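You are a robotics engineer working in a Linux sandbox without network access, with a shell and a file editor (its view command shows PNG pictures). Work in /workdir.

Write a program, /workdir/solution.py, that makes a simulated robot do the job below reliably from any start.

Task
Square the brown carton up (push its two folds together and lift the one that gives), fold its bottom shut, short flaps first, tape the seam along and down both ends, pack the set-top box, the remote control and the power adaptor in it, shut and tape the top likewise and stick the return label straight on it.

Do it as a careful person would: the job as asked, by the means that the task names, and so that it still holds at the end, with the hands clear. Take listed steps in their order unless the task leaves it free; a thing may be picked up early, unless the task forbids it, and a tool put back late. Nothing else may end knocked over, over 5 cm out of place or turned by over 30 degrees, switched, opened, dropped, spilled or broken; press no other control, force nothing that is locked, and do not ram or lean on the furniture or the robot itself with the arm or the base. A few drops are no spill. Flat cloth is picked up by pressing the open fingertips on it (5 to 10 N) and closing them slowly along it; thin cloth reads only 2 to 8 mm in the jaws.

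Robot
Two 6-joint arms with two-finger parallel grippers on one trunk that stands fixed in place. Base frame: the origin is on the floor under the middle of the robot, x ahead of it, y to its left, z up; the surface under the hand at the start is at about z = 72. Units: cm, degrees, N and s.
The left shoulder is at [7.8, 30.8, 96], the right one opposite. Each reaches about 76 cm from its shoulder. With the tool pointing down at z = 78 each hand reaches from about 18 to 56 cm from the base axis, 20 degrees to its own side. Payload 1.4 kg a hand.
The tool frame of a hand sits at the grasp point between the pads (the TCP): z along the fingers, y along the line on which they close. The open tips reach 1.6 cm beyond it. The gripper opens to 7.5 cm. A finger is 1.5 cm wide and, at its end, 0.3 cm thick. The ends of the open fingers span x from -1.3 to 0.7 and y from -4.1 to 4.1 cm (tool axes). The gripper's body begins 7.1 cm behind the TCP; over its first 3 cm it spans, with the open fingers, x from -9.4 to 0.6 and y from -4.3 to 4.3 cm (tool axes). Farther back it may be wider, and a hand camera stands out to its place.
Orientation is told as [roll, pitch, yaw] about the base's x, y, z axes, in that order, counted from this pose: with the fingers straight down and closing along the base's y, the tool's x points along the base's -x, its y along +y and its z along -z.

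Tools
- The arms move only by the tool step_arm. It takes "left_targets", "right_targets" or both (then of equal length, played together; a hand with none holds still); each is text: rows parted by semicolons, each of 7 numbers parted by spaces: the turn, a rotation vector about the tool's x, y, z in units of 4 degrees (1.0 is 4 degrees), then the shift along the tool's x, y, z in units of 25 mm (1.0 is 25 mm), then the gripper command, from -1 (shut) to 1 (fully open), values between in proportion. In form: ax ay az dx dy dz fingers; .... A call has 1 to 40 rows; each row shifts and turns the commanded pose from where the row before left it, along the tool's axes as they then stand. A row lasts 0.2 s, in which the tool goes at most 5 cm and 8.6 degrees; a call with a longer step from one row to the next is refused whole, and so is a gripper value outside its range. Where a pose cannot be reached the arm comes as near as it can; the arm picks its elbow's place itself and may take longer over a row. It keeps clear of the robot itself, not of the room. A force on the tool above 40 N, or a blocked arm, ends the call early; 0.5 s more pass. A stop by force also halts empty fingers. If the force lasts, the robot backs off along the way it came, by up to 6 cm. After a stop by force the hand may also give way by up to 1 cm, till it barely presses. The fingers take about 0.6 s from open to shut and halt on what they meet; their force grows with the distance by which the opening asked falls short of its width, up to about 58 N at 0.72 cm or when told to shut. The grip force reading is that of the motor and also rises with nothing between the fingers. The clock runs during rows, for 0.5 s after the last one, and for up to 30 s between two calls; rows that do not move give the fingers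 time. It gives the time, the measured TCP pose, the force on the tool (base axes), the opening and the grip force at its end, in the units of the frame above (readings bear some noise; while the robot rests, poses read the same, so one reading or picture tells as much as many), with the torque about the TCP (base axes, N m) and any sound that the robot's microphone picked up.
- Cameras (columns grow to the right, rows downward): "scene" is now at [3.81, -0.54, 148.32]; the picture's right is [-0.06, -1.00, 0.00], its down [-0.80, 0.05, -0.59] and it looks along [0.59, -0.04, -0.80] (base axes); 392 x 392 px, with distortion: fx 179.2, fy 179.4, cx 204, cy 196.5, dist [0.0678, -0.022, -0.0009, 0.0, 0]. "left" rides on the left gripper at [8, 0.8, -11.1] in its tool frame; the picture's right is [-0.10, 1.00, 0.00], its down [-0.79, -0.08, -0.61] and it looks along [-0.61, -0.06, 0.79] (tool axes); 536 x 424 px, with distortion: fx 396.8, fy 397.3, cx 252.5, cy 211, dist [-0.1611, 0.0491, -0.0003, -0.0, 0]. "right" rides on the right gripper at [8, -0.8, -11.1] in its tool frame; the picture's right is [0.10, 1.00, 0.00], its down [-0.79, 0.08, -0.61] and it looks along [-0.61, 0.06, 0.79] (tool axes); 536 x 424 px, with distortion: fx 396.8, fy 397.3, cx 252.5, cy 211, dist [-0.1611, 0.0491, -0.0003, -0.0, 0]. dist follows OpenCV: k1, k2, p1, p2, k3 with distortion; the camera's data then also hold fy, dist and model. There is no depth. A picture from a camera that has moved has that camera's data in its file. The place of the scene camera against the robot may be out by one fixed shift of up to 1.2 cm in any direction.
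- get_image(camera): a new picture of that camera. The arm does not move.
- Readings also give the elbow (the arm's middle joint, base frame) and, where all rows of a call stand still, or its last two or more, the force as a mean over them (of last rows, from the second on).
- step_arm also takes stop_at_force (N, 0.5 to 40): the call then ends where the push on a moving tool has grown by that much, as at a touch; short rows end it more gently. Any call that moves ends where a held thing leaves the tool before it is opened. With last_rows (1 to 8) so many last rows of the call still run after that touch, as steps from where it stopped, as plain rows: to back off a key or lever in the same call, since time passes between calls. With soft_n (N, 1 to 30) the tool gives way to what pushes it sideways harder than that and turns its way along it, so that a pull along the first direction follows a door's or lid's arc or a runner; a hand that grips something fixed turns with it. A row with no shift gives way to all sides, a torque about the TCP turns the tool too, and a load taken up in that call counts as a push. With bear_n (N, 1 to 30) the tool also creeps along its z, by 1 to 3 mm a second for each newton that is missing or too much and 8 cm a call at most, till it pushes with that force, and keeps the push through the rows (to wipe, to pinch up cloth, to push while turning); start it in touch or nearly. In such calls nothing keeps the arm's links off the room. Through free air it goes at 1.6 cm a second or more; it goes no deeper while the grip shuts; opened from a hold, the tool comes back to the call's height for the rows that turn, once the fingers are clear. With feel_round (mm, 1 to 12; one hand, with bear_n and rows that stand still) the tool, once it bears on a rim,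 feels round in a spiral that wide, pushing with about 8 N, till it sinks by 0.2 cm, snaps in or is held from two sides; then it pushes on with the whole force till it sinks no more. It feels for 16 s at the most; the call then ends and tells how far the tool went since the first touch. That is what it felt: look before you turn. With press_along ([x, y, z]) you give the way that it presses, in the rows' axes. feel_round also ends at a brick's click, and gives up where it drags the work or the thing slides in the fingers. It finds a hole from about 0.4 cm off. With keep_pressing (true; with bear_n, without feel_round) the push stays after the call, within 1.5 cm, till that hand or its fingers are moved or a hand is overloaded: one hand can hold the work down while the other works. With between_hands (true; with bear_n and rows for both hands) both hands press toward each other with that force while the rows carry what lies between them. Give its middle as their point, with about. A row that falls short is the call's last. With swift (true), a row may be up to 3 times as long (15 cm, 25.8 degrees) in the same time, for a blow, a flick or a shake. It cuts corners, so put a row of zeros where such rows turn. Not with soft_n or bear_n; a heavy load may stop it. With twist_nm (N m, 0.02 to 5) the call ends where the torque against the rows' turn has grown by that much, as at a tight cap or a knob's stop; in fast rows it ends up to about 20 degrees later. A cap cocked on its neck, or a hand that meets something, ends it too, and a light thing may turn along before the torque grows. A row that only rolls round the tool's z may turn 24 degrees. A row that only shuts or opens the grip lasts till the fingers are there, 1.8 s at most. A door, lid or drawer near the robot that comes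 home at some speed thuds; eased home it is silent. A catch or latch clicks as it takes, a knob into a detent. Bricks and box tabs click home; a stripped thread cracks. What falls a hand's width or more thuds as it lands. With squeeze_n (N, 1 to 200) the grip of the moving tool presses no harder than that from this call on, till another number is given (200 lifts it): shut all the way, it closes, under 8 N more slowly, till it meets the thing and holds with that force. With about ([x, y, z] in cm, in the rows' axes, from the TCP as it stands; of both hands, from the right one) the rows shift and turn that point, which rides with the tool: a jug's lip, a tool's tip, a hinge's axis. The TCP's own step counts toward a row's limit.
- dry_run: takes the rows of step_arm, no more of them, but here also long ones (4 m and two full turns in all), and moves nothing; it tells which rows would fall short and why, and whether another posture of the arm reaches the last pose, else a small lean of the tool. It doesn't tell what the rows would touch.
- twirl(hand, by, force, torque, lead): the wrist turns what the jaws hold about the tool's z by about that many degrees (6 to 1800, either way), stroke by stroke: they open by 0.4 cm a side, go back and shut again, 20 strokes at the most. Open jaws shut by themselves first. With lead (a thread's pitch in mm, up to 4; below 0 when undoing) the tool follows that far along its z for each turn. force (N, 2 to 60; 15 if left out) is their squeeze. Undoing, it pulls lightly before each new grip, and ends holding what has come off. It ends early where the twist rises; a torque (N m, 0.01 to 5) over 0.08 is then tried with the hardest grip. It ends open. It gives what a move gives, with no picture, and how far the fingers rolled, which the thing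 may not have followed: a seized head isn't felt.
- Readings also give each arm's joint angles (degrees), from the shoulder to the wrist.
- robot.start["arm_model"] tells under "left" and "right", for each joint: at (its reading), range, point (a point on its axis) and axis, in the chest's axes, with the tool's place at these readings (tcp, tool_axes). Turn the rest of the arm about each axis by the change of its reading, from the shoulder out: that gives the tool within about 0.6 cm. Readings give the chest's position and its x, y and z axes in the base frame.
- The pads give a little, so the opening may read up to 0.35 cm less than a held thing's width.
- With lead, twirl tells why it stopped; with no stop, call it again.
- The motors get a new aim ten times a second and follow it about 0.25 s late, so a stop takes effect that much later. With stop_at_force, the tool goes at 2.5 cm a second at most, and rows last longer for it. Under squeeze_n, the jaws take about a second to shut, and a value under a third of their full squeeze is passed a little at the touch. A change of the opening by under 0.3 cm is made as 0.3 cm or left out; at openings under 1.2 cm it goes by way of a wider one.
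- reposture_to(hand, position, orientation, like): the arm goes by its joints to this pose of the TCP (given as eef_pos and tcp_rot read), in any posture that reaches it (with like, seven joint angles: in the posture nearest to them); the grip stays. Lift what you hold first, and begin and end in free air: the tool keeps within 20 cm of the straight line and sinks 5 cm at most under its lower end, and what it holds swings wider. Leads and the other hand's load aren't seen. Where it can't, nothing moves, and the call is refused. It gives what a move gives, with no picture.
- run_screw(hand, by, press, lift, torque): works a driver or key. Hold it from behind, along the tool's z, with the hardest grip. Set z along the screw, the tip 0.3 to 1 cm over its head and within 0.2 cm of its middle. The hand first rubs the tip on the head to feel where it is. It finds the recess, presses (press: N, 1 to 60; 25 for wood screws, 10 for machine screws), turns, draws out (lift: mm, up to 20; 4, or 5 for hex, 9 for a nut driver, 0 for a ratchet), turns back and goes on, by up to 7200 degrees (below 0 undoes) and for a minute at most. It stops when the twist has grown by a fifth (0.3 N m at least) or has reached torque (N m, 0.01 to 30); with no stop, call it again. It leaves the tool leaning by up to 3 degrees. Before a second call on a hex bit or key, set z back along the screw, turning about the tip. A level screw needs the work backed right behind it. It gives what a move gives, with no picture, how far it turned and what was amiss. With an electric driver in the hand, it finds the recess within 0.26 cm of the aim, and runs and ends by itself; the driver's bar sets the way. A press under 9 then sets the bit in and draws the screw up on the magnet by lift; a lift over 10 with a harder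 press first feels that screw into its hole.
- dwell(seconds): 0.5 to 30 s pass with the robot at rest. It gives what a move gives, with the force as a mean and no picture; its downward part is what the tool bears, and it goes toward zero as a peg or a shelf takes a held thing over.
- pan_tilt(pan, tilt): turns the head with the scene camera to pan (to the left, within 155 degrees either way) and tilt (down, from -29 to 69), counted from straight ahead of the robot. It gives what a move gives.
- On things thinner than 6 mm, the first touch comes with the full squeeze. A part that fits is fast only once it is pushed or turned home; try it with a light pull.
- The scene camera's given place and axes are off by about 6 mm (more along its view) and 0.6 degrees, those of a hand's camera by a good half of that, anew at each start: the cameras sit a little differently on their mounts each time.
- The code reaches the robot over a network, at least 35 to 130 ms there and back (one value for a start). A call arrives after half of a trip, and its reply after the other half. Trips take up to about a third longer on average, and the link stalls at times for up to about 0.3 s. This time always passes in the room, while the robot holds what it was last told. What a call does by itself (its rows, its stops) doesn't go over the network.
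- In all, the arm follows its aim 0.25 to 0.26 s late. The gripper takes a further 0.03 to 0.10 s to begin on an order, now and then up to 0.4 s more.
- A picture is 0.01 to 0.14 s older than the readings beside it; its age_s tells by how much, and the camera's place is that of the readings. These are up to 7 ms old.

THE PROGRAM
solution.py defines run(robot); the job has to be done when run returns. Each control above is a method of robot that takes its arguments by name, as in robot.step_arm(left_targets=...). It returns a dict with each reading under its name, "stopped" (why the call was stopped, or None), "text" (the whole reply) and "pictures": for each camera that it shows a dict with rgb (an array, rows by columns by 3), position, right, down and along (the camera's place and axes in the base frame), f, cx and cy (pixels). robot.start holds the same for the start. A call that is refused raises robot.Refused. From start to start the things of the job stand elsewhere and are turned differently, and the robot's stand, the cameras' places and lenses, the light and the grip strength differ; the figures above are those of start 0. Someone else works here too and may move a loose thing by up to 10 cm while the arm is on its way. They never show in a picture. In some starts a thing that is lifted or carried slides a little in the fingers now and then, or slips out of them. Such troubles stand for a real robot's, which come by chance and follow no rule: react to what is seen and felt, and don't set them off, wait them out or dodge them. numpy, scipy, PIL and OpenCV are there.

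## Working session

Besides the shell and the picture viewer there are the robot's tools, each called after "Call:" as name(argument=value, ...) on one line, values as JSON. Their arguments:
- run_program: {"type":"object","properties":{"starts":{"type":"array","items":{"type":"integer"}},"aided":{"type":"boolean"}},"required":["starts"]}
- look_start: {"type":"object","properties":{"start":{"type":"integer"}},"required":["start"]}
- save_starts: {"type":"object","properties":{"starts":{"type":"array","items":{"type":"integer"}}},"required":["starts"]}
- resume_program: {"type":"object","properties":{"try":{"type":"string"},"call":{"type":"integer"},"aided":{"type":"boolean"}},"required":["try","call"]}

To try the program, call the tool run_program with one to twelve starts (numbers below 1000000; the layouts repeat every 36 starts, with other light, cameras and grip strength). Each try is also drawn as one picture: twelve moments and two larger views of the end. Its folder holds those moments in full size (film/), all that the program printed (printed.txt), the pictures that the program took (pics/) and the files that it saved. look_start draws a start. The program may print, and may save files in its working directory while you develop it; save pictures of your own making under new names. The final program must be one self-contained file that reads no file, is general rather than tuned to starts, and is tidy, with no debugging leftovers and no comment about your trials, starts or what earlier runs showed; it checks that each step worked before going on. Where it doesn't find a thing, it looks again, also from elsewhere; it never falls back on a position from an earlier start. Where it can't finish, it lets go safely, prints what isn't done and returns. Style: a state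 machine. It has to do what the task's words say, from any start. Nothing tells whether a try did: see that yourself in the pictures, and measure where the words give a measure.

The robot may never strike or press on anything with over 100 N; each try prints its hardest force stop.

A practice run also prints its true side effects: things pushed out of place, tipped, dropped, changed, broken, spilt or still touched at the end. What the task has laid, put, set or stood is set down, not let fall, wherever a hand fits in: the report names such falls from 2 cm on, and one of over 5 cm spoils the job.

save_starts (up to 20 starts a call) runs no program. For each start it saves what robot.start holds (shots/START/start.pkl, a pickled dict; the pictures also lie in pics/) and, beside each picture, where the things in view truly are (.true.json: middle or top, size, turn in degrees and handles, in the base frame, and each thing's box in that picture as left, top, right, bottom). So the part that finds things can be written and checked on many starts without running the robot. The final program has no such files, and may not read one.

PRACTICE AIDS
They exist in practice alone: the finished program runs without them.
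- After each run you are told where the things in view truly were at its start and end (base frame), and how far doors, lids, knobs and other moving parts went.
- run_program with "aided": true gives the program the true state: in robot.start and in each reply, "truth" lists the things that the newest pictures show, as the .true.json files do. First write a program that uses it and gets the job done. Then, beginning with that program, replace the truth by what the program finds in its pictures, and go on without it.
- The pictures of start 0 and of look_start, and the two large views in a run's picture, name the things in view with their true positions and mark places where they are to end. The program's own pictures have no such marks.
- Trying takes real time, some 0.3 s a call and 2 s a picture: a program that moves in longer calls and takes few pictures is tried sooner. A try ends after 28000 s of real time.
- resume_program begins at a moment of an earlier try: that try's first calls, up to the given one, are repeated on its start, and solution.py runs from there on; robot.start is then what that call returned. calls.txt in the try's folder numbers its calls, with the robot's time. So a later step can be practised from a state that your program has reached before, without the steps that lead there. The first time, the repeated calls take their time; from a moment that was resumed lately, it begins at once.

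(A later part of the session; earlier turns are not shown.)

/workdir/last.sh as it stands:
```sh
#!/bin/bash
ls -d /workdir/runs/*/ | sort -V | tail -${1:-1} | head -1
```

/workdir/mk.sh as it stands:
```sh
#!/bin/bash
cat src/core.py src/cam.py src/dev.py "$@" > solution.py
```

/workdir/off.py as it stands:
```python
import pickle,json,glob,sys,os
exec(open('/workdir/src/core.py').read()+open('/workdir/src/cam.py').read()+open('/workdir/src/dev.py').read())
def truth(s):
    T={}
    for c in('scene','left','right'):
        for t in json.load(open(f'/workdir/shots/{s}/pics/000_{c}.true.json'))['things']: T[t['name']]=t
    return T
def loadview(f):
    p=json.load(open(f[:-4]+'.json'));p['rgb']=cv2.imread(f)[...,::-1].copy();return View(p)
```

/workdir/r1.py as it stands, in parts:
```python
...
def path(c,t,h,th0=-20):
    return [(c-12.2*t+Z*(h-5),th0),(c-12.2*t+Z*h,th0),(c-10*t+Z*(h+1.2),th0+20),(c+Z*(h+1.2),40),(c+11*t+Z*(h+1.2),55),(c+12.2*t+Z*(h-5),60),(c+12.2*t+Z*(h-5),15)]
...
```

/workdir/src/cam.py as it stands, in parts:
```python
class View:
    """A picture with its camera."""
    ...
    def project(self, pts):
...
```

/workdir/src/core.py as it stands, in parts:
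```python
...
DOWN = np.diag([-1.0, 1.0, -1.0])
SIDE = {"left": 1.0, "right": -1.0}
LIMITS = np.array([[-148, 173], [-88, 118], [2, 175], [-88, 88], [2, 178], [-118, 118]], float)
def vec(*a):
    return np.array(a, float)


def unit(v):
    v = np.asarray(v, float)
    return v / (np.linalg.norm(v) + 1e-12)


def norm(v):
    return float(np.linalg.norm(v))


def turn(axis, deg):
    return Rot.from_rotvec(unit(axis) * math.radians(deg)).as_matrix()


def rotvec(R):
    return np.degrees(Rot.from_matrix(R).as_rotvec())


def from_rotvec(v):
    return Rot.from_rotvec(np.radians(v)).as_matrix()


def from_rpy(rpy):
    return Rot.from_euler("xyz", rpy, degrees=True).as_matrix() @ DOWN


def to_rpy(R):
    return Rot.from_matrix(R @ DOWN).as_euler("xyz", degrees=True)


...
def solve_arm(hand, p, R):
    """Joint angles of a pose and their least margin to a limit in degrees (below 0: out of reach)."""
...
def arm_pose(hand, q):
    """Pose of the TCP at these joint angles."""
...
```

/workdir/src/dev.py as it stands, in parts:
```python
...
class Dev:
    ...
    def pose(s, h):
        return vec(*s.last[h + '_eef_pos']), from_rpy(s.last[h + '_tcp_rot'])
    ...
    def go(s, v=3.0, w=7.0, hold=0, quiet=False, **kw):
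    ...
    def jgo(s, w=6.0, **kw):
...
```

Call:
run_program(starts=[32], aided=true)

```text
start 32: the program ran to its end; ended at 70 s after 51 calls; force stops 2, the hardest at 40 N; side effects: none; picture: runs/010_start32/film.png
truly, at the start (base frame, cm): brown carton middle [39.0, -3.7, 72.2], turned -90.0 degrees; set-top box middle [32.7, 22.2, 73.4], turned -95.0 degrees; brown carton inside top [34.8, -3.7, 79.8], turned -90.0 degrees; remote control middle [45.8, 23.9, 73.0], turned 103.0 degrees; power adaptor middle [55.3, 3.5, 73.5], turned 117.0 degrees; return label middle [53.8, 17.8, 79.5], turned -90.0 degrees; brown carton front bottom flap middle [30.4, -3.7, 72.2], turned to 0.0 degrees (shut 90.0, open 0.0); brown carton left bottom flap middle [30.8, -0.2, 72.8], turned to 0.0 degrees (shut 90.0, open 0.0); brown carton back bottom flap middle [30.4, -18.7, 73.1], turned to 0.0 degrees (shut 90.0, open 0.0); brown carton left wall middle [39.0, -0.2, 72.8], turned to 2.0 degrees (shut 90.0, open 0.0); brown carton back wall middle [39.0, -18.7, 73.1], turned to 178.0 degrees (shut 90.0, open 0.0); brown carton left top flap middle [47.2, -0.2, 72.8], turned to 0.0 degrees (shut 90.0, open 0.0); brown carton front top flap middle [47.6, -3.7, 72.2], turned to 0.0 degrees (shut 90.0, open 0.0); brown carton back top flap middle [47.6, -18.7, 73.1], turned to 0.0 degrees (shut 90.0, open 0.0); label feeder middle [57.1, 17.8, 75.7], turned -90.0 degrees
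truly, at the end (base frame, cm): brown carton middle [39.4, -1.7, 72.2], turned -92.0 degrees; set-top box middle [32.7, 22.2, 73.4], turned -95.0 degrees; brown carton inside top [35.2, -1.6, 79.8], turned -92.0 degrees; remote control middle [45.8, 23.9, 73.0], turned 103.0 degrees; power adaptor middle [55.3, 3.5, 73.5], turned 117.0 degrees; return label middle [53.8, 17.8, 79.5], turned -90.0 degrees; brown carton right wall middle [38.8, -20.2, 72.4], turned to 2.0 degrees (shut 90.0, open 0.0); brown carton left wall middle [39.5, 1.8, 72.8], turned to 2.0 degrees (shut 90.0, open 0.0); brown carton left bottom flap middle [31.3, 2.1, 72.8], turned to 0.0 degrees (shut 90.0, open 0.0); brown carton right bottom flap middle [30.5, -19.9, 72.4], turned to 0.0 degrees (shut 90.0, open 0.0); brown carton back wall middle [38.9, -16.7, 73.1], turned to 178.0 degrees (shut 90.0, open 0.0); brown carton left top flap middle [47.8, 1.5, 72.8], turned to 0.0 degrees (shut 90.0, open 0.0); blue tape gun middle [43.7, -42.2, 74.9], turned 10.0 degrees; brown carton front bottom flap middle [30.8, -1.4, 72.2], turned to 0.2 degrees (shut 90.0, open 0.0); brown carton back bottom flap middle [30.3, -16.4, 73.1], turned to 0.2 degrees (shut 90.0, open 0.0); brown carton back top flap middle [47.5, -17.0, 73.1], turned to 0.2 degrees (shut 90.0, open 0.0)
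truly, parts that move: brown carton front bottom flap turns from 90 (shut) to 0 (open) degrees: 0 at the start, 0 to 0.2 on the way, 0.2 at the end; brown carton left bottom flap turns from 90 (shut) to 0 (open) degrees: 0 at the start, 0 to 0 on the way, 0 at the end; brown carton back bottom flap turns from 90 (shut) to 0 (open) degrees: 0 at the start, 0 to 0.2 on the way, 0.2 at the end; brown carton left wall turns from 90 (shut) to 0 (open) degrees: 2 at the start, 2 to 11.2 on the way, 2 at the end; brown carton back wall turns from 90 (shut) to 0 (open) degrees: 178 at the start, 168.8 to 178 on the way, 178 at the end; brown carton left top flap turns from 90 (shut) to 0 (open) degrees: 0 at the start, 0 to 0 on the way, 0 at the end; brown carton front top flap turns from 90 (shut) to 0 (open) degrees: 0 at the start, 0 to 0.1 on the way, 0.1 at the end; brown carton back top flap turns from 90 (shut) to 0 (open) degrees: 0 at the start, 0 to 0.2 on the way, 0.2 at the end
variant 35 5 1.0
  1 L 8.1 72.8 -35.1 8.8 10.6 | R -29.2 71.9 5.8 -1.2 0.9 (2.0, 0)
  2.5 L 7.8 72.8 -35.0 11.4 12.2 | R -29.0 73.2 6.1 -4.5 -1.6 (2.0, 2)
  4 L 7.7 72.8 -34.6 15.4 16.5 | R -28.9 73.2 6.3 -6.7 -1.3 (2.0, 2)
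  5.5 L 7.6 72.7 -34.4 20.8 18.9 | R -28.8 73.2 6.5 -11.2 0.0 (2.0, 2)
  7 L 7.1 72.7 -33.8 19.2 19.4 | R -29.1 73.1 5.9 -15.2 0.2 (2.0, 2)
  8.5 L 7.0 72.7 -33.6 25.4 21.2 | R -29.1 73.0 5.8 -19.1 1.4 (6.0, 0)
variant 35 5 3.0
  1 L 8.4 72.8 -34.9 11.1 11.7 | R -29.1 71.9 5.5 -0.9 1.6 (2.0, 0)
  2.5 L 8.1 72.8 -34.8 13.3 13.6 | R -28.5 75.2 6.8 -2.9 -2.0 (2.0, 5)
  4 L 8.0 72.8 -34.6 15.9 14.6 | R -28.4 75.3 6.9 -5.2 -0.7 (2.0, 5)
  5.5 L 8.0 72.7 -33.8 19.5 18.0 | R -28.3 75.3 7.0 -10.2 -1.6 (2.0, 5)
  7 L 7.9 72.7 -33.0 23.8 20.3 | R -28.2 75.2 7.2 -13.6 0.2 (2.0, 5)
  8.5 L 7.4 72.7 -33.0 24.4 22.7 | R -28.6 75.0 6.4 -17.3 1.9 (2.0, 5)
variant 15 5 2
  1 L 8.2 72.4 -14.0 4.1 6.9 | R -28.7 72.0 6.0 -0.7 2.3 (2.0, 0)
  2.5 L 8.1 72.3 -13.6 8.4 6.5 | R -28.5 74.1 6.3 -4.5 -2.1 (2.0, 3)
  4 L 8.0 72.3 -13.4 10.3 8.7 | R -28.4 74.1 6.5 -7.4 -0.4 (2.0, 3)
  5.5 L 8.0 72.3 -12.6 12.1 10.3 | R -28.3 74.1 6.6 -11.9 0.2 (2.0, 3)
  7 L 7.9 72.3 -11.5 12.4 10.4 | R -28.2 74.1 6.7 -14.1 1.0 (2.0, 3)
  8.5 L 7.8 72.3 -10.8 16.2 11.7 | R -28.1 74.0 6.9 -16.3 1.2 (2.0, 3)
variant 35 35 2
STOP stopped in row 5 (left hand): the force on the tool passed its limit at 40 N (the readings are from after the stop); the commanded pose is now the measured one []
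  1 L 9.0 72.8 -34.8 1.2 2.5 | R -28.2 72.7 37.3 0.3 0.7 (2.0, 1)
STOP stopped in row 4 (right hand): the force on the tool passed its limit at 40 N (the readings are from after the stop); the commanded pose is now the measured one []
variant 35 -5 2
  1 L 10.0 72.7 -35.3 10.3 11.3 | R -28.2 71.9 -4.9 -3.0 4.4 (2.0, 0)
  2.5 L 9.8 72.7 -34.3 12.7 14.0 | R -27.0 74.3 -3.2 -1.8 -4.3 (2.0, 3)
  4 L 9.8 72.7 -34.0 17.4 16.6 | R -26.8 74.4 -3.0 -5.9 -1.6 (2.0, 4)
  5.5 L 9.7 72.7 -33.3 22.3 20.6 | R -26.8 74.4 -2.9 -9.5 -1.2 (2.0, 4)
  7 L 9.6 72.7 -32.2 23.6 22.5 | R -26.7 74.4 -2.8 -14.0 -0.6 (2.0, 4)
  8.5 L 8.9 72.7 -32.0 25.7 23.3 | R -27.0 74.4 -3.9 -17.8 2.2 (11.2, 0)
   C c[39.4, -1.7, 72.2] y-92.0 t0 kb=0 kt=0 kw=178 fb=0 ft=0 lb=0 lt=0 lw=2
```

```bash
cd /workdir; cat >> src/core.py <<'E'


def jacobian(hand, q):
    """Shift (cm) and turn (degrees) of the TCP for each degree of each joint."""
    p, R = arm_pose(hand, q)
    moved = [arm_pose(hand, q + 0.01 * e) for e in np.eye(6)]
    return np.array([np.r_[p2 - p, rotvec(R2 @ R.T)] for p2, R2 in moved]).T / 0.01
E
cat > ex/e4.py <<'E'
import pickle
def run(robot):
    d = Dev(robot); rng = np.random.default_rng(0); L = []
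    def rec(tag):
        for h in SIDE:
            L.append((tag, h, solve_arm(h, *d.cmd[h])[0], solve_arm(h, *d.pose(h))[0], d.last[h + '_force'], d.last[h + '_ft_torque'], d.last[h + '_joint angles']))
    for i in range(14):
        T = {}
        for h in SIDE:
            while True:
                p = vec(rng.uniform(35, 62), SIDE[h] * rng.uniform(12, 32), rng.uniform(92, 100)); R = from_rotvec(rng.uniform(-25, 25, 3)) @ turn(Y, -rng.uniform(10, 70)) @ DOWN
                if solve_arm(h, p, R)[1] > 12 and p[0] > 45: break
            T[h] = (p, R)
        d.show = lambda h: None
        d.jgo(**T); rec('j')
        for k in range(3):
            P = {}
            for h in SIDE:
                q = solve_arm(h, *d.cmd[h])[0] + rng.choice([-1, 1], 6) * rng.uniform(0.3, 3.5, 6)
                P[h] = arm_pose(h, q)
            d.go(hold=2, **P); rec('s')
    pickle.dump(L, open('log.pkl', 'wb'))
E
./mk.sh ex/e4.py
```

```text
(no output)
```

Call:
run_program(starts=[32])

```text
start 32: the program ran to its end; ended at 88 s after 56 calls; force stops 0; side effects: none; picture: runs/011_start32/film.png
truly, at the start (base frame, cm): brown carton middle [39.0, -3.7, 72.2], turned -90.0 degrees; set-top box middle [32.7, 22.2, 73.4], turned -95.0 degrees; brown carton inside top [34.8, -3.7, 79.8], turned -90.0 degrees; remote control middle [45.8, 23.9, 73.0], turned 103.0 degrees; power adaptor middle [55.3, 3.5, 73.5], turned 117.0 degrees; return label middle [53.8, 17.8, 79.5], turned -90.0 degrees; brown carton front bottom flap middle [30.4, -3.7, 72.2], turned to 0.0 degrees (shut 90.0, open 0.0); brown carton left bottom flap middle [30.8, -0.2, 72.8], turned to 0.0 degrees (shut 90.0, open 0.0); brown carton back bottom flap middle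 [30.4, -18.7, 73.1], turned to 0.0 degrees (shut 90.0, open 0.0); brown carton left wall middle [39.0, -0.2, 72.8], turned to 2.0 degrees (shut 90.0, open 0.0); brown carton back wall middle [39.0, -18.7, 73.1], turned to 178.0 degrees (shut 90.0, open 0.0); brown carton left top flap middle [47.2, -0.2, 72.8], turned to 0.0 degrees (shut 90.0, open 0.0); brown carton front top flap middle [47.6, -3.7, 72.2], turned to 0.0 degrees (shut 90.0, open 0.0); brown carton back top flap middle [47.6, -18.7, 73.1], turned to 0.0 degrees (shut 90.0, open 0.0); label feeder middle [57.1, 17.8, 75.7], turned -90.0 degrees
truly, at the end (base frame, cm): brown carton middle [39.0, -3.7, 72.2], turned -90.0 degrees; set-top box middle [32.7, 22.2, 73.4], turned -95.0 degrees; brown carton inside top [34.8, -3.7, 79.8], turned -90.0 degrees; remote control middle [45.8, 23.9, 73.0], turned 103.0 degrees; power adaptor middle [55.3, 3.5, 73.5], turned 117.0 degrees; return label middle [53.8, 17.8, 79.5], turned -90.0 degrees; label feeder middle [57.1, 17.8, 75.7], turned -90.0 degrees; blue tape gun middle [43.4, -41.8, 74.9], turned 10.0 degrees; brown carton back top flap middle [47.6, -18.7, 73.1], turned to 0.0 degrees (shut 90.0, open 0.0); brown carton left top flap middle [47.2, -0.2, 72.8], turned to 0.0 degrees (shut 90.0, open 0.0); brown carton left wall middle [39.0, -0.2, 72.8], turned to 2.0 degrees (shut 90.0, open 0.0); brown carton back wall middle [39.0, -18.7, 73.1], turned to 178.0 degrees (shut 90.0, open 0.0); brown carton front top flap middle [47.6, -3.7, 72.2], turned to 0.0 degrees (shut 90.0, open 0.0); brown carton left bottom flap middle [30.8, -0.2, 72.8], turned to 0.0 degrees (shut 90.0, open 0.0); brown carton back bottom flap middle [30.4, -18.7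, 73.1], turned to 0.0 degrees (shut 90.0, open 0.0); brown carton front bottom flap middle [30.4, -3.7, 72.2], turned to 0.0 degrees (shut 90.0, open 0.0)
truly, parts that move: brown carton front bottom flap turns from 90 (shut) to 0 (open) degrees: 0 at the start, 0 to 0 on the way, 0 at the end; brown carton left bottom flap turns from 90 (shut) to 0 (open) degrees: 0 at the start, 0 to 0 on the way, 0 at the end; brown carton back bottom flap turns from 90 (shut) to 0 (open) degrees: 0 at the start, 0 to 0 on the way, 0 at the end; brown carton left wall turns from 90 (shut) to 0 (open) degrees: 2 at the start, 2 to 2 on the way, 2 at the end; brown carton back wall turns from 90 (shut) to 0 (open) degrees: 178 at the start, 178 to 178 on the way, 178 at the end; brown carton left top flap turns from 90 (shut) to 0 (open) degrees: 0 at the start, 0 to 0 on the way, 0 at the end; brown carton front top flap turns from 90 (shut) to 0 (open) degrees: 0 at the start, 0 to 0 on the way, 0 at the end; brown carton back top flap turns from 90 (shut) to 0 (open) degrees: 0 at the start, 0 to 0 on the way, 0 at the end
```

```bash
cd /workdir; cat > id.py <<'E'
from off import *
L=pickle.load(open(sorted(glob.glob('runs/*/log.pkl'))[-1],'rb'))
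for h in SIDE:
    D=[l for l in L if l[1]==h]
    E=np.array([l[2]-l[3] for l in D]);Q=np.array([l[3] for l in D])
    Tq=np.array([jacobian(h,l[3]).T@np.r_[np.array(l[4])*0.01*180/math.pi,l[5]] for l in D])
    dq=np.diff(Q,axis=0)
    for j in range(6):
        A=np.c_[np.radians(E[:,j]),np.ones(len(E))];k=np.linalg.lstsq(A,Tq[:,j],rcond=None)[0]
        e=E[1:,j];up=e[dq[:,j]>0.3];dn=e[dq[:,j]<-0.3]
        print(h,j,'kp %.1f off %.2f res %.2f'%(k[0],k[1],np.std(A@k-Tq[:,j])),'up %.2f±%.2f dn %.2f±%.2f'%(up.mean(),up.std(),dn.mean(),dn.std()),'still',(abs(dq[:,j])<0.1).sum(), 'max %.2f'%abs(e).max())
E
python3 id.py
```

```text
left 0 kp -47.4 off -0.08 res 0.45 up 0.21±0.09 dn -0.29±0.16 still 2 max 0.57
left 1 kp -19.2 off 0.07 res 0.65 up 0.67±0.19 dn -0.68±0.17 still 6 max 1.29
left 2 kp -79.7 off -0.17 res 0.77 up 0.23±0.32 dn -0.72±0.32 still 4 max 1.55
left 3 kp -13.5 off 0.12 res 0.72 up 0.55±0.37 dn -0.44±0.25 still 0 max 1.52
left 4 kp -3.6 off -0.00 res 0.23 up 0.40±0.19 dn -0.60±0.20 still 5 max 0.92
left 5 kp -5.9 off -0.01 res 0.07 up 0.39±0.15 dn -0.45±0.18 still 3 max 0.93
right 0 kp -55.9 off 0.07 res 0.39 up 0.23±0.15 dn -0.27±0.12 still 0 max 0.61
right 1 kp -16.3 off 0.07 res 0.63 up 0.60±0.23 dn -0.95±0.27 still 6 max 1.52
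right 2 kp -77.7 off 0.10 res 0.89 up 0.43±0.31 dn -0.59±0.41 still 7 max 1.22
right 3 kp 4.1 off 0.11 res 0.79 up 0.45±0.27 dn -0.50±0.32 still 2 max 1.15
right 4 kp 1.4 off -0.06 res 0.18 up 0.45±0.18 dn -0.46±0.21 still 4 max 0.97
right 5 kp -6.8 off 0.01 res 0.07 up 0.37±0.13 dn -0.47±0.15 still 3 max 0.84
```

```bash
cd /workdir; cat > src/arms.py <<'E'


TIP = vec(-0.3, 0, 1.6)
STIFFNESS = vec(80, 80, 80, 40, 10, 10)
FRICTION_LAG = vec(0.25, 0.7, 0.5, 0.45, 0.45, 0.4)
SAFE_LOW, SAFE_HIGH = LIMITS[:, 0] + vec(1, 1, 16, 0.7, 3, 1), LIMITS[:, 1] - vec(1, 1, 1, 0.7, 3, 1)


class Trouble(Exception):
    """A step did not come out as it should."""


class Aim:
    """A pose for the TCP, the opening of the jaws (cm) and the push (N) to give at a point of the tool."""

    def __init__(self, p, R, gap=None, push=(0, 0, 0), at=TIP):
        self.p, self.R, self.gap = np.asarray(p, float), R, gap
        self.push, self.at = np.asarray(push, float), np.asarray(at, float)

    @property
    def tip(self):
        return self.p + self.R @ TIP

    def but(self, shift=(0, 0, 0), gap=None, push=None):
        return Aim(self.p + shift, self.R, self.gap if gap is None else gap,
                   self.push if push is None else push, self.at)

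    def towards(self, other, s):
        R = self.R @ from_rotvec(s * rotvec(self.R.T @ other.R))
        p = (1 - s) * (self.p + self.R @ other.at) + s * (other.p + other.R @ other.at) - R @ other.at
        return Aim(p, R, other.gap, (1 - s) * self.push + s * other.push, other.at)


def tip_at(point, R, gap=None, push=(0, 0, 0)):
    return Aim(np.asarray(point, float) - R @ TIP, R, gap, push)


def margin(hand, aim):
    return solve_arm(hand, aim.p, aim.R)[1]


class Arms:
    """Moves the two soft arms: leads the joints' friction and bends the command to give a wanted push."""

    def __init__(self, robot):
        self.robot, self.reply = robot, robot.start
        self.sent, self.aim, self.lead, self.trim, self.last_q, self.gap = {}, {}, {}, {}, {}, {}
        for hand in SIDE:
            self.gap[hand] = min(7.5, self.opening(hand))
            self.trim[hand] = np.zeros(6)
            self.resync(hand)

    def now(self, hand):
        return Aim(self.reply[hand + "_eef_pos"], from_rpy(self.reply[hand + "_tcp_rot"]))

    def opening(self, hand):
        return float(self.reply[hand + "_opening"])

    def force(self, hand):
        return vec(*self.reply[hand + "_force"])

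    def resync(self, hand):
        here = self.now(hand)
        self.sent[hand], self.aim[hand] = (here.p, here.R), here
        self.last_q[hand] = solve_arm(hand, here.p, here.R)[0]
        self.lead[hand] = np.zeros(6)

    def command(self, hand, aim):
        q = np.clip(solve_arm(hand, aim.p, aim.R)[0], SAFE_LOW, SAFE_HIGH)
        self.lead[hand] = np.clip(self.lead[hand] + 2.0 * (q - self.last_q[hand]), -FRICTION_LAG, FRICTION_LAG)
        self.last_q[hand] = q
        bend = 0.0
        if aim.push.any():
            wrench = np.r_[aim.push * 0.01 * 180 / math.pi, np.cross(aim.R @ aim.at * 0.01, aim.push)]
            bend = np.degrees(jacobian(hand, q).T @ wrench / STIFFNESS)
        return arm_pose(hand, np.clip(q + self.lead[hand] + self.trim[hand] + bend, SAFE_LOW, SAFE_HIGH))

    def play(self, steps, **options):
        """Runs equally long lists of aims; False if the robot stopped early."""
        rows = {hand: [] for hand in steps}
        for aims in zip(*steps.values()):
            goal = {hand: self.command(hand, aim) for hand, aim in zip(steps, aims)}
            parts = max(math.ceil(max(norm(p - self.sent[hand][0]) / 4.8,
                                      norm(rotvec(self.sent[hand][1].T @ R)) / 8.3, 0.1))
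                        for hand, (p, R) in goal.items())
            for hand, aim in zip(steps, aims):
                (p0, R0), (p, R) = self.sent[hand], goal[hand]
                if aim.gap is not None:
                    self.gap[hand] = aim.gap
                spin = rotvec(R0.T @ R) / parts
                for k in range(parts):
                    shift = (R0 @ from_rotvec(spin * k)).T @ (p - p0) / parts
                    rows[hand].append(" ".join("%.5f" % v for v in (*spin / 4, *shift / 2.5, self.gap[hand] / 3.75 - 1)))
                self.sent[hand], self.aim[hand] = (p, R), aim
        for first in range(0, len(next(iter(rows.values()))), 40):
            targets = {hand + "_targets": "; ".join(r[first:first + 40]) for hand, r in rows.items()}
            self.reply = self.robot.step_arm(**targets, **options)
            if self.reply["stopped"] or "out of reach" in self.reply["text"]:
                for hand in steps:
                    self.resync(hand)
                return False
        return True

    def move(self, left=None, right=None, speed=3.0, spin=7.0, hold=0, **options):
        """Straight moves through one or more aims for each hand; speed and spin are for one row."""
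        ways = {h: w if isinstance(w, list) else [w] for h, w in (("left", left), ("right", right)) if w is not None}
        steps = {hand: [] for hand in ways}
        before = {hand: self.aim[hand] for hand in ways}
        for aims in zip(*ways.values()):
            count = max(math.ceil(max(norm(aim.p - before[hand].p) / speed,
                                      norm(rotvec(before[hand].R.T @ aim.R)) / spin,
                                      norm(aim.push - before[hand].push) / 3.0, 0.1))
                        for hand, aim in zip(ways, aims))
            for hand, aim in zip(ways, aims):
                steps[hand] += [before[hand].towards(aim, k / count) for k in range(1, count + 1)]
                before[hand] = aim
        return self.play({hand: s + s[-1:] * hold for hand, s in steps.items()}, **options)

    def swing(self, left=None, right=None, speed=4.0):
        """A move by the joints, through free air."""
        ends = {h: (solve_arm(h, self.aim[h].p, self.aim[h].R)[0], solve_arm(h, a.p, a.R)[0], a)
                for h, a in (("left", left), ("right", right)) if a is not None}
        count = 1
        for hand, (q0, q1, _) in ends.items():
            poses = [arm_pose(hand, q0 + (q1 - q0) * k / 10) for k in range(11)]
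            for (p0, R0), (p1, R1) in zip(poses, poses[1:]):
                count = max(count, math.ceil(10 * max(norm(p1 - p0), norm(rotvec(R0.T @ R1)) / 1.9) / speed))
        return self.play({hand: [Aim(*arm_pose(hand, q0 + (q1 - q0) * k / count), aim.gap, aim.push * k / count, aim.at)
                                 for k in range(1, count + 1)] for hand, (q0, q1, aim) in ends.items()})

    def settle(self, *hands, tolerance=0.2, tries=3):
        """Corrects what is left between the aims and the measured poses, in free air."""
        for _ in range(tries):
            off = [h for h in hands if norm(self.now(h).tip - self.aim[h].tip) > tolerance]
            if not off:
                return
            for hand in off:
                here = self.now(hand)
                error = np.clip(self.last_q[hand] - solve_arm(hand, here.p, here.R)[0], -3, 3)
                wanted = np.where(np.abs(error) > 0.12, np.sign(error) * FRICTION_LAG, self.lead[hand])
                turned = np.abs(wanted - self.lead[hand]) > FRICTION_LAG
                self.trim[hand] = np.clip(self.trim[hand] + np.where(turned, 0.6, 0.9) * error, -4, 4)
                self.lead[hand] = np.where(turned, 0.6 * wanted, self.lead[hand])
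            self.play({hand: [self.aim[hand]] for hand in off})

    def grip(self, hand, gap, **options):
        return self.play({hand: [self.aim[hand].but(gap=gap)] * 4}, **options)

    def view(self, camera):
        return View(self.robot.get_image(camera=camera)["pictures"][camera])
E
cat > src/dev.py <<'E'
import pickle
np.set_printoptions(precision=2, suppress=True, linewidth=200)
CAM_AT = {"left": vec(8, 0.8, -11.1), "right": vec(8, -0.8, -11.1)}
CAM_AX = {"left": np.array([[-0.0977, 0.9952, 0.0], [-0.7887, -0.0774, -0.61], [-0.607, -0.0596, 0.7925]]).T,
          "right": np.array([[0.0977, 0.9952, 0.0], [-0.7887, 0.0774, -0.61], [-0.607, 0.0596, 0.7925]]).T}
def f1(v): return ' '.join('%.1f' % x for x in np.ravel(v))
class Dev(Arms):
    log = []
    def play(s, steps, **o):
        ok = Arms.play(s, steps, **o)
        if not ok: print('STOP', s.reply['stopped'], [l for l in s.reply['text'].split('\n') if 'out of reach' in l])
        if 'sound' in s.reply['text'] or 'hear' in s.reply['text']: print([l for l in s.reply['text'].split('\n') if 'sound' in l or 'hear' in l])
        for h in steps:
            n = s.now(h); s.log.append((h, solve_arm(h, *s.sent[h])[0], solve_arm(h, n.p, n.R)[0], s.reply[h + '_force'], s.reply[h + '_ft_torque']))
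        return ok
    def save(s): pickle.dump(s.log, open('log.pkl', 'wb'))
    def show(s, *hs):
        for h in hs or SIDE:
            n, a = s.now(h), s.aim[h]
            print('t%.0f %s tip[%s] e[%s] r[%s] F[%s] o%.2f m%.0f' % (s.reply['t'], h[0].upper(), f1(n.tip), f1(n.tip - a.tip), f1(rotvec(n.R @ a.R.T)), f1(s.force(h)), s.opening(h), margin(h, a)))
    def look(s, h, at, target, cost=0.3, gap=None):
        at = np.asarray(at, float); al = unit(np.asarray(target, float) - at); best = None
        for roll in range(-90, 91, 10):
            rt = unit(np.cross(Z, al)) if abs(al[2]) < 0.999 else Y
            C = turn(al, roll) @ np.column_stack([rt, np.cross(al, rt), al])
            R = C @ CAM_AX[h].T; p = at - R @ CAM_AT[h]
            m = min(solve_arm(h, p, R)[1], 15) - abs(roll) * cost
            if best is None or m > best[0]: best = (m, p, R)
        if solve_arm(h, best[1], best[2])[1] < 1: print('look unreachable', at)
        return Aim(best[1], best[2], gap)
    def T(s, cam=None):
        r = s.robot.get_image(camera=cam) if cam else s.reply
        return {t['name']: t for t in r.get('truth', [])}
    def carton(s, cam=None):
        T = s.T(cam); o = '   C '
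        if 'brown carton' in T: t = T['brown carton']; o += 'c%s y%s t%s ' % (t['centre'], t['yaw'], t['tilt'])
        elif 'brown carton inside' in T: o += 'in%s ' % T['brown carton inside']['top']
        for n, t in sorted(T.items()):
            if 'now' in t: o += ''.join(w[0] if w != 'back' else 'k' for w in n.split()[2:4]) + '=%.0f ' % t['now']
        print(o); return T
E
cat > mk.sh <<'E'
#!/bin/bash
cat src/core.py src/cam.py src/arms.py src/dev.py "$@" > solution.py
E
sed -i "s#+open('/workdir/src/dev.py').read()#+open('/workdir/src/arms.py').read()+open('/workdir/src/dev.py').read()#" off.py
cat > ex/e3.py <<'E'
def run(robot):
    d = Dev(robot)
    T = d.carton('scene'); cx, cy, _ = T['brown carton']['centre']
    RL = turn(X, -35) @ DOWN; RR = turn(X, 5) @ DOWN
    d.swing(tip_at((cx, cy + 13, 78), RL, 0), tip_at((cx, cy - 28, 78), RR, 0)); d.show(); d.settle('left', 'right'); d.show()
    d.move(tip_at((cx, cy + 13, 72.3), RL, push=(0, 0, -3)), tip_at((cx, cy - 28, 72.2), RR, push=(0, 0, -3)), speed=1); d.show()
    L = tip_at((cx, cy + 11, 72.3), RL, push=(0, -6, -3))
    d.move(L, tip_at((cx, cy - 26.3, 72.2), RR, push=(0, 6, -1)), speed=0.7); d.show()
    for a, F in ((8, 12), (8, 17), (8, 20), (20, 14), (35, 10), (50, 8), (65, 6), (80, 5), (95, 4), (110, 3), (122, 3)):
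        r = math.radians(a); rad = 15 - 2.5 * min(1, a / 90)
        p = vec(cx, cy - 11.3 - rad * math.cos(r), 72.2 + rad * math.sin(r))
        dirn = unit(vec(0, cy + 11 - p[1], min(0, 72 - p[2]) * 0.5))
        d.move(tip_at(L.tip, turn(X, -35 - max(0, a - 70) * 0.4) @ DOWN, push=(0, -F, -3)), tip_at(p, turn(X, 5 + max(0, a - 50) * 0.4) @ DOWN, push=F * dirn), speed=0.8); print(a, F, f1(d.now('left').tip), f1(d.force('left')), '|', f1(d.now('right').tip), f1(d.force('right')), end=''); d.carton('scene' if a in (65, 122) else None)
    d.move(d.aim['left'].but((0, 3, 1), push=(0, 0, 0)), d.aim['right'].but((0, -12, 2), push=(0, 0, 0)), speed=1); d.carton('scene')
    robot.dwell(seconds=10); d.carton('scene'); d.save()
E
./mk.sh ex/e3.py
```

```text
(no output)
```

Call:
run_program(starts=[32], aided=true)

```text
start 32: the program ran to its end; ended at 34 s after 21 calls; force stops 0; side effects: none; picture: runs/012_start32/film.png
truly, at the start (base frame, cm): brown carton middle [39.0, -3.7, 72.2], turned -90.0 degrees; set-top box middle [32.7, 22.2, 73.4], turned -95.0 degrees; brown carton inside top [34.8, -3.7, 79.8], turned -90.0 degrees; remote control middle [45.8, 23.9, 73.0], turned 103.0 degrees; power adaptor middle [55.3, 3.5, 73.5], turned 117.0 degrees; return label middle [53.8, 17.8, 79.5], turned -90.0 degrees; brown carton front bottom flap middle [30.4, -3.7, 72.2], turned to 0.0 degrees (shut 90.0, open 0.0); brown carton left bottom flap middle [30.8, -0.2, 72.8], turned to 0.0 degrees (shut 90.0, open 0.0); brown carton back bottom flap middle [30.4, -18.7, 73.1], turned to 0.0 degrees (shut 90.0, open 0.0); brown carton left wall middle [39.0, -0.2, 72.8], turned to 2.0 degrees (shut 90.0, open 0.0); brown carton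 back wall middle [39.0, -18.7, 73.1], turned to 178.0 degrees (shut 90.0, open 0.0); brown carton left top flap middle [47.2, -0.2, 72.8], turned to 0.0 degrees (shut 90.0, open 0.0); brown carton front top flap middle [47.6, -3.7, 72.2], turned to 0.0 degrees (shut 90.0, open 0.0); brown carton back top flap middle [47.6, -18.7, 73.1], turned to 0.0 degrees (shut 90.0, open 0.0); label feeder middle [57.1, 17.8, 75.7], turned -90.0 degrees
truly, at the end (base frame, cm): brown carton middle [39.2, -0.2, 72.2], turned -94.0 degrees; set-top box middle [32.7, 22.2, 73.4], turned -95.0 degrees; brown carton inside top [35.0, 0.1, 79.9], turned -94.0 degrees; remote control middle [45.8, 23.9, 73.0], turned 103.0 degrees; power adaptor middle [55.3, 3.5, 73.5], turned 117.0 degrees; return label middle [53.8, 17.8, 79.5], turned -90.0 degrees; brown carton left wall middle [39.4, 3.3, 72.8], turned to 2.0 degrees (shut 90.0, open 0.0); brown carton left bottom flap middle [31.2, 3.8, 72.8], turned to 0.1 degrees (shut 90.0, open 0.0); blue tape gun middle [43.4, -41.8, 74.9], turned 10.0 degrees; brown carton left top flap middle [47.6, 2.8, 72.8], turned to 0.1 degrees (shut 90.0, open 0.0); brown carton front bottom flap middle [30.6, 0.4, 72.2], turned to -0.0 degrees (shut 90.0, open 0.0); brown carton front top flap middle [47.8, -0.7, 72.2], turned to -0.1 degrees (shut 90.0, open 0.0); label feeder middle [57.1, 17.8, 75.7], turned -90.0 degrees; brown carton right wall middle [38.0, -18.7, 72.4], turned to 2.0 degrees (shut 90.0, open 0.0); brown carton right top flap middle [46.3, -19.2, 72.4], turned to -0.0 degrees (shut 90.0, open 0.0); brown carton right bottom flap middle [29.8, -18.1, 72.4], turned to -0.0 degrees (shut 90.0, open 0.0)
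truly, parts that move: brown carton front bottom flap turns from 90 (shut) to 0 (open) degrees: 0 at the start, 0 to 0 on the way, -0 at the end; brown carton left bottom flap turns from 90 (shut) to 0 (open) degrees: 0 at the start, 0 to 0.1 on the way, 0.1 at the end; brown carton back bottom flap turns from 90 (shut) to 0 (open) degrees: 0 at the start, 0 to 0.4 on the way, 0.4 at the end; brown carton left wall turns from 90 (shut) to 0 (open) degrees: 2 at the start, 2 to 2 on the way, 2 at the end; brown carton back wall turns from 90 (shut) to 0 (open) degrees: 178 at the start, 178 to 178 on the way, 178 at the end; brown carton left top flap turns from 90 (shut) to 0 (open) degrees: 0 at the start, 0 to 0.1 on the way, 0.1 at the end; brown carton front top flap turns from 90 (shut) to 0 (open) degrees: 0 at the start, -0.1 to 0 on the way, -0.1 at the end; brown carton back top flap turns from 90 (shut) to 0 (open) degrees: 0 at the start, 0 to 0.3 on the way, 0.3 at the end
 9.4 78.0] e[0.0 0.1 -0.0] r[0.3 0.1 -0.1] F[0.0 0.3 2.4] o0.00 m54
t2 R tip[38.9 -31.8 78.1] e[-0.1 -0.1 0.1] r[-0.4 0.2 -0.2] F[0.4 0.5 2.8] o0.00 m46
t2 L tip[39.0 9.4 78.0] e[0.0 0.1 -0.0] r[0.3 0.1 -0.1] F[0.0 0.3 2.4] o0.00 m54
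t2 R tip[38.9 -31.8 78.1] e[-0.1 -0.1 0.1] r[-0.4 0.2 -0.2] F[0.4 0.5 2.8] o0.00 m46
t4 L tip[38.5 9.6 72.7] e[-0.5 0.3 0.4] r[0.1 1.1 -0.0] F[-4.4 2.4 8.8] o0.00 m54
t4 R tip[38.4 -31.9 71.9] e[-0.6 -0.2 -0.3] r[-0.1 0.5 0.1] F[-0.2 0.9 4.8] o0.00 m57
t6 L tip[38.8 8.2 72.8] e[-0.2 0.9 0.5] r[0.3 1.8 1.1] F[-2.7 11.9 9.7] o0.00 m55
t6 R tip[38.6 -28.5 72.0] e[-0.4 1.5 -0.2] r[3.9 0.4 -0.1] F[3.6 -4.9 -0.4] o0.00 m57
8 12 38.8 8.1 72.9 -3.9 17.0 9.1 | 38.7 -28.2 74.2 -0.8 -11.9 -1.6   C c[39.1, -2.4, 72.8] y-90.0 t3 kb=0 kt=0 kw=178 fb=0 ft=0 lb=0 lt=0 lw=2 
8 17 38.7 7.9 72.9 -5.2 20.1 9.4 | 38.8 -28.0 74.3 0.4 -14.8 -1.3   C c[39.1, -2.4, 72.8] y-90.0 t3 kb=0 kt=0 kw=178 fb=0 ft=0 lb=0 lt=0 lw=2 
8 20 38.7 7.9 73.0 1.6 21.7 5.9 | 38.9 -27.9 74.4 4.5 -18.6 -1.8   C c[39.2, -2.4, 72.9] y-90.0 t3 kb=0 kt=0 kw=178 fb=0 ft=0 lb=0 lt=0 lw=2 
20 14 38.8 8.0 72.9 -1.6 17.6 9.5 | 39.0 -27.8 77.2 -2.5 -13.6 -1.8   C c[39.2, -2.3, 73.7] y-90.0 t8 kb=0 kt=0 kw=178 fb=0 ft=0 lb=0 lt=0 lw=2 
35 10 38.8 8.1 72.9 -0.3 14.3 8.9 | 38.7 -27.2 80.4 -0.6 -13.3 0.5   C c[39.1, -2.2, 74.6] y-90.0 t13 kb=0 kt=0 kw=178 fb=0 ft=0 lb=0 lt=0 lw=2 
50 8 38.8 8.2 72.8 -1.1 11.9 9.5 | 38.6 -26.4 82.9 -0.5 -14.2 1.8   C c[39.0, -2.0, 75.4] y-90.0 t17 kb=0 kt=0 kw=178 fb=0 ft=0 lb=0 lt=0 lw=2 
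65 6 38.9 8.3 72.8 -1.3 11.2 10.4 | 38.4 -25.8 84.5 3.0 -18.5 3.6   C c[39.0, -1.8, 75.9] y-91.0 t20 kb=0 kt=0 kw=178 fb=0 ft=0 lb=0 lt=0 lw=2 
80 5 38.9 8.4 72.8 0.2 8.8 10.6 | 38.6 -25.4 84.9 -1.9 -24.4 5.6   C c[39.0, -1.7, 76.0] y-90.0 t20 kb=0 kt=0 kw=178 fb=0 ft=0 lb=0 lt=0 lw=2 
95 4 38.9 8.9 72.9 1.5 10.2 11.2 | 38.6 -25.0 84.3 0.4 -29.3 10.6   C c[39.1, -1.4, 75.8] y-91.0 t19 kb=0 kt=0 kw=178 fb=0 ft=0 lb=0 lt=0 lw=2 
110 3 39.7 10.9 72.9 -2.0 20.2 18.5 | 37.8 -23.5 82.2 -1.0 -30.8 9.8   C c[39.4, 0.4, 75.2] y-93.0 t16 kb=0 kt=0 kw=178 fb=0 ft=0 lb=0 lt=0 lw=2 
STOP stopped in row 1 (right hand): the arm was blocked; the commanded pose is now the measured one []
122 3 39.6 11.1 73.0 1.0 2.5 2.8 | 37.2 -24.6 82.3 0.8 0.5 0.6   C c[39.2, -0.2, 72.2] y-94.0 t0 kb=0 kt=0 kw=178 fb=-0 ft=-0 lb=0 lt=0 lw=2 
   C c[39.2, -0.2, 72.2] y-94.0 t0 kb=0 kt=0 kw=178 fb=-0 ft=-0 lb=0 lt=0 lw=2 
   C c[39.2, -0.2, 72.2] y-94.0 t0 kb=0 kt=0 kw=178 fb=-0 ft=-0 lb=0 lt=0 lw=2
```

```bash
cd /workdir; cat > id.py <<'E'
from off import *
L=pickle.load(open(sorted(glob.glob('runs/*/log.pkl'))[-1],'rb'))
for h in SIDE:
    D=[l for l in L if l[0]==h]
    E=np.array([l[1]-l[2] for l in D])
    Tq=np.array([jacobian(h,l[2]).T@np.r_[np.array(l[3])*0.01*180/math.pi,l[4]] for l in D])
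    print(h,[ '%.1f(%.1f)'%(np.linalg.lstsq(np.radians(E[:,j:j+1]),-Tq[:,j],rcond=None)[0][0],abs(E[:,j]).max()) for j in range(6)])
E
python3 id.py; cat > crop.py <<'E'
import sys,cv2,numpy as np,glob,os,json
from off import *
# crop.py cols size x y z half files...: scene crops round a point, hand pictures whole
cols,S=int(sys.argv[1]),int(sys.argv[2]);c=vec(*map(float,sys.argv[3:6]));half=int(sys.argv[6]);ims=[]
for f in sys.argv[7:]:
    im=cv2.imread(f);b=os.path.basename(f)
    if 'scene' in b:
        u,v=loadview(f).project(c).astype(int);im=cv2.copyMakeBorder(im,half,half,half,half,0)[v:v+2*half,u:u+2*half];im=cv2.resize(im,(S,S),interpolation=cv2.INTER_CUBIC)
    else:
        im=cv2.resize(im[::-1,::-1],(S,int(S*424/536)),interpolation=cv2.INTER_AREA);im=cv2.copyMakeBorder(im,0,S-im.shape[0],0,0,0)
    im=(255*(im/255.)**0.8).astype(np.uint8);cv2.putText(im,b[:-4],(4,14),0,0.5,(0,255,255),1);ims.append(im)
while len(ims)%cols: ims.append(ims[0]*0)
cv2.imwrite('v/a.png',np.vstack([np.hstack(ims[i:i+cols]) for i in range(0,len(ims),cols)]))
E
R=$(./last.sh); python3 crop.py 3 400 40 -8 80 60 $(ls $R/pics/*.png | tail -n +5 | head -3)
```

```text
left ['69.2(5.8)', '69.6(4.2)', '74.8(1.0)', '11.9(7.9)', '9.5(12.4)', '8.3(4.0)']
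right ['75.3(7.2)', '64.0(2.5)', '6.2(2.5)', '9.9(11.3)', '10.9(28.9)', '10.5(8.6)']
```

View /workdir/v/a.png

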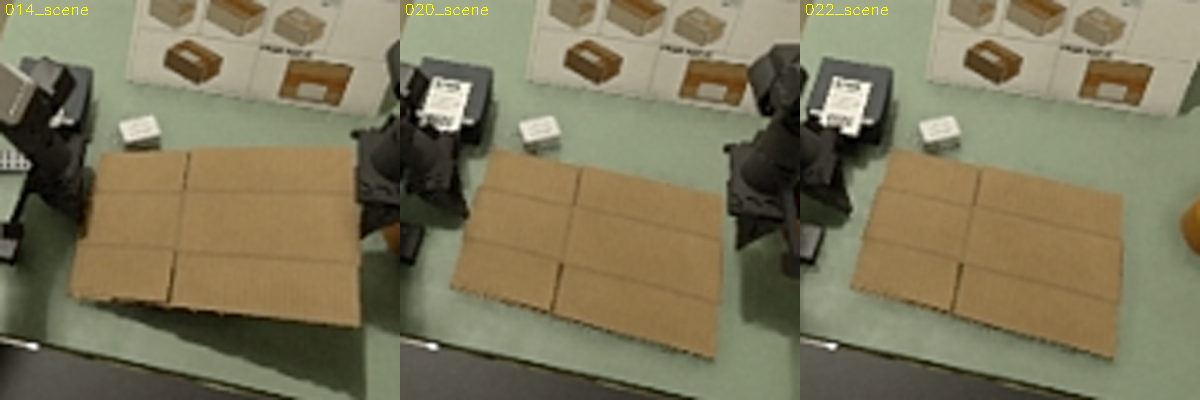

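```bash
cd /workdir; sed -i 's/STIFFNESS = vec(80, 80, 80, 40, 10, 10)/STIFFNESS = vec(78, 78, 78, 10, 10, 10)/' src/arms.py; cat > ex/e3.py <<'E'
def lw(d):
    T = d.T(); t = T['brown carton left wall']['now'] if 'brown carton left wall' in T else 180 - T['brown carton back wall']['now']
    return t, T['brown carton']['tilt'] if 'brown carton' in T else -1
def run(robot):
    d = Dev(robot)
    for tl, tr, v in ((0, 25, -6.5), (35, 5, 0), (0, 15, 0), (12, 12, 0), (48, 0, 0), (0, 0, -6.5)):
        T = d.T('scene'); c = vec(*T['brown carton left wall']['centre']); u = turn(Z, T['brown carton inside']['yaw']) @ X
        c = c + 3.5 * u + v * np.cross(Z, u); c[2] = 72.0
        RL = turn(X, -tl) @ DOWN; RR = turn(X, tr) @ DOWN
        up = [tip_at(c - 13 * u + 5 * Z, RL, 0), tip_at(c + 28 * u + 5 * Z, RR, 0)]
        d.move(*up)
        d.move(up[0].but(-5 * Z, push=-2 * Z), up[1].but(-5 * Z, push=-1 * Z), speed=1)
        print('variant', tl, tr, v)
        for F in (4, 8, 12, 16, 20, 24):
            d.move(tip_at(c - 11.3 * u, RL, push=F * u - 2 * Z), tip_at(c + 26.3 * u + (0 if F < 5 else 2.5) * Z, RR, push=-F * u), speed=0.7, hold=1)
            f = lambda h: f1(np.r_[d.now(h).tip[1:], to_rpy(d.now(h).R)[0], d.force(h)[1:]])
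            if F in (4, 24) or lw(d)[0] > 2.2: print(' ', F, 'L', f('left'), '| R', f('right'), lw(d))
            if lw(d)[0] > 5 or d.reply['stopped']: break
        d.view('left'); d.view('right')
        d.move(up[0].but(-4.5 * Z), up[1].but(-4.5 * Z), speed=1); d.move(*up)
    d.carton()
E
./mk.sh ex/e3.py
```

```text
(no output)
```

Call:
run_program(starts=[32], aided=true)

```text
start 32: the program ran to its end; ended at 78 s after 71 calls; force stops 1, the hardest at 44 N; side effects: none; picture: runs/013_start32/film.png
truly, at the start (base frame, cm): brown carton middle [39.0, -3.7, 72.2], turned -90.0 degrees; set-top box middle [32.7, 22.2, 73.4], turned -95.0 degrees; brown carton inside top [34.8, -3.7, 79.8], turned -90.0 degrees; remote control middle [45.8, 23.9, 73.0], turned 103.0 degrees; power adaptor middle [55.3, 3.5, 73.5], turned 117.0 degrees; return label middle [53.8, 17.8, 79.5], turned -90.0 degrees; brown carton front bottom flap middle [30.4, -3.7, 72.2], turned to 0.0 degrees (shut 90.0, open 0.0); brown carton left bottom flap middle [30.8, -0.2, 72.8], turned to 0.0 degrees (shut 90.0, open 0.0); brown carton back bottom flap middle [30.4, -18.7, 73.1], turned to 0.0 degrees (shut 90.0, open 0.0); brown carton left wall middle [39.0, -0.2, 72.8], turned to 2.0 degrees (shut 90.0, open 0.0); brown carton back wall middle [39.0, -18.7, 73.1], turned to 178.0 degrees (shut 90.0, open 0.0); brown carton left top flap middle [47.2, -0.2, 72.8], turned to 0.0 degrees (shut 90.0, open 0.0); brown carton front top flap middle [47.6, -3.7, 72.2], turned to 0.0 degrees (shut 90.0, open 0.0); brown carton back top flap middle [47.6, -18.7, 73.1], turned to 0.0 degrees (shut 90.0, open 0.0); label feeder middle [57.1, 17.8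, 75.7], turned -90.0 degrees
truly, at the end (base frame, cm): brown carton middle [38.4, 4.3, 72.2], turned -104.0 degrees; set-top box middle [32.9, 23.2, 73.4], turned -97.0 degrees; brown carton inside top [34.3, 5.3, 79.8], turned -104.0 degrees; remote control middle [46.4, 23.0, 73.0], turned 104.0 degrees; power adaptor middle [55.3, 3.5, 73.5], turned 117.0 degrees; return label middle [48.2, 12.9, 73.7], turned -11.0 degrees; brown carton left bottom flap middle [31.2, 9.6, 72.8], turned to -0.1 degrees (shut 90.0, open 0.0); brown carton right bottom flap middle [26.1, -11.8, 72.4], turned to 0.1 degrees (shut 90.0, open 0.0); brown carton left wall middle [39.2, 7.7, 72.8], turned to 2.0 degrees (shut 90.0, open 0.0); brown carton front bottom flap middle [30.0, 6.3, 72.2], turned to 0.3 degrees (shut 90.0, open 0.0); brown carton back bottom flap middle [26.5, -8.3, 73.1], turned to 0.1 degrees (shut 90.0, open 0.0); brown carton back wall middle [34.9, -10.3, 73.1], turned to 178.0 degrees (shut 90.0, open 0.0); brown carton left top flap middle [47.2, 5.8, 72.8], turned to -0.3 degrees (shut 90.0, open 0.0); brown carton front top flap middle [46.8, 2.3, 72.2], turned to 0.0 degrees (shut 90.0, open 0.0); brown carton back top flap middle [43.3, -12.3, 73.1], turned to 0.2 degrees (shut 90.0, open 0.0); label feeder middle [57.2, 18.0, 75.7], turned -91.0 degrees
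truly, parts that move: brown carton front bottom flap turns from 90 (shut) to 0 (open) degrees: 0 at the start, -0.1 to 0.3 on the way, 0.3 at the end; brown carton left bottom flap turns from 90 (shut) to 0 (open) degrees: 0 at the start, -0.1 to 0.4 on the way, -0.1 at the end; brown carton back bottom flap turns from 90 (shut) to 0 (open) degrees: 0 at the start, 0 to 0.1 on the way, 0.1 at the end; brown carton left wall turns from 90 (shut) to 0 (open) degrees: 2 at the start, 2 to 12.3 on the way, 2 at the end; brown carton back wall turns from 90 (shut) to 0 (open) degrees: 178 at the start, 167.7 to 178 on the way, 178 at the end; brown carton left top flap turns from 90 (shut) to 0 (open) degrees: 0 at the start, -0.4 to 0.7 on the way, -0.3 at the end; brown carton front top flap turns from 90 (shut) to 0 (open) degrees: 0 at the start, -0.3 to 0 on the way, 0 at the end; brown carton back top flap turns from 90 (shut) to 0 (open) degrees: 0 at the start, 0 to 0.2 on the way, 0.2 at the end
variant 0 25 -6.5
  4 L 7.6 72.1 -0.2 6.4 5.9 | R -28.7 72.4 28.3 -2.7 -2.9 (2.0, 0)
STOP stopped in row 3 (left hand): the arm was blocked (hand on something outside); the commanded pose is now the measured one []
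  24 L 8.0 72.2 2.0 0.9 -0.2 | R -29.2 74.8 26.3 -1.6 0.4 (2.0, 0)
variant 35 5 0
  4 L 7.0 75.2 -39.1 8.6 21.2 | R -27.0 72.2 11.0 -1.3 -1.0 (2.0, -1)
  24 L -0.7 76.8 -55.5 1.2 -0.8 | R -17.9 77.9 31.7 -0.6 -0.9 (2.0, -1)
variant 0 15 0
  4 L 12.3 72.7 -2.0 6.8 6.4 | R -24.0 72.4 18.5 -6.4 1.0 (2.0, -1)
  24 L 11.6 72.7 -2.8 22.8 6.2 | R -23.3 75.6 19.3 -23.8 -0.2 (2.0, -1)
variant 12 12 0
  4 L 12.3 73.5 -14.8 7.6 12.9 | R -23.8 72.3 15.0 -5.8 0.8 (2.0, 0)
  24 L 0.3 76.7 -39.8 1.6 1.1 | R -20.7 76.6 20.4 -17.8 0.3 (2.0, 6)
variant 48 0 0
  4 L 15.0 73.4 -54.1 11.2 7.2 | R -20.7 72.7 1.5 -7.7 0.9 (2.0, -1)
  12 L 14.6 73.3 -53.9 15.7 4.9 | R -20.4 75.4 1.9 -12.6 -0.1 (12.3, -1)
STOP None ["right hand out of reach, approached as far as the arm can: row 5 (row 5: the arm would meet the robot's body; short by 1.0 cm and 0.0 degrees)"]
variant 0 0 -6.5
STOP None ["right hand out of reach, approached as far as the arm can: row 1 (row 1: the arm would meet the robot's body; short by 1.2 cm and 1.0 degrees)"]
  4 L 17.4 74.3 -1.7 4.4 32.4 | R -20.2 73.9 2.3 -0.5 1.8 (2.0, 0)
STOP stopped in row 3 (left hand): the force on the tool passed its limit at 44 N (the readings are from after the stop); the commanded pose is now the measured one []
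STOP None ["right hand out of reach, approached as far as the arm can: row 1 (row 1: the arm would meet the robot's body; short by 1.2 cm and 2.0 degrees)"]
   C c[38.4, 4.3, 72.2] y-104.0 t0 kb=0 kt=0 kw=178 fb=0 ft=0 lb=-0 lt=-0 lw=2 rb=0 rw=2
```

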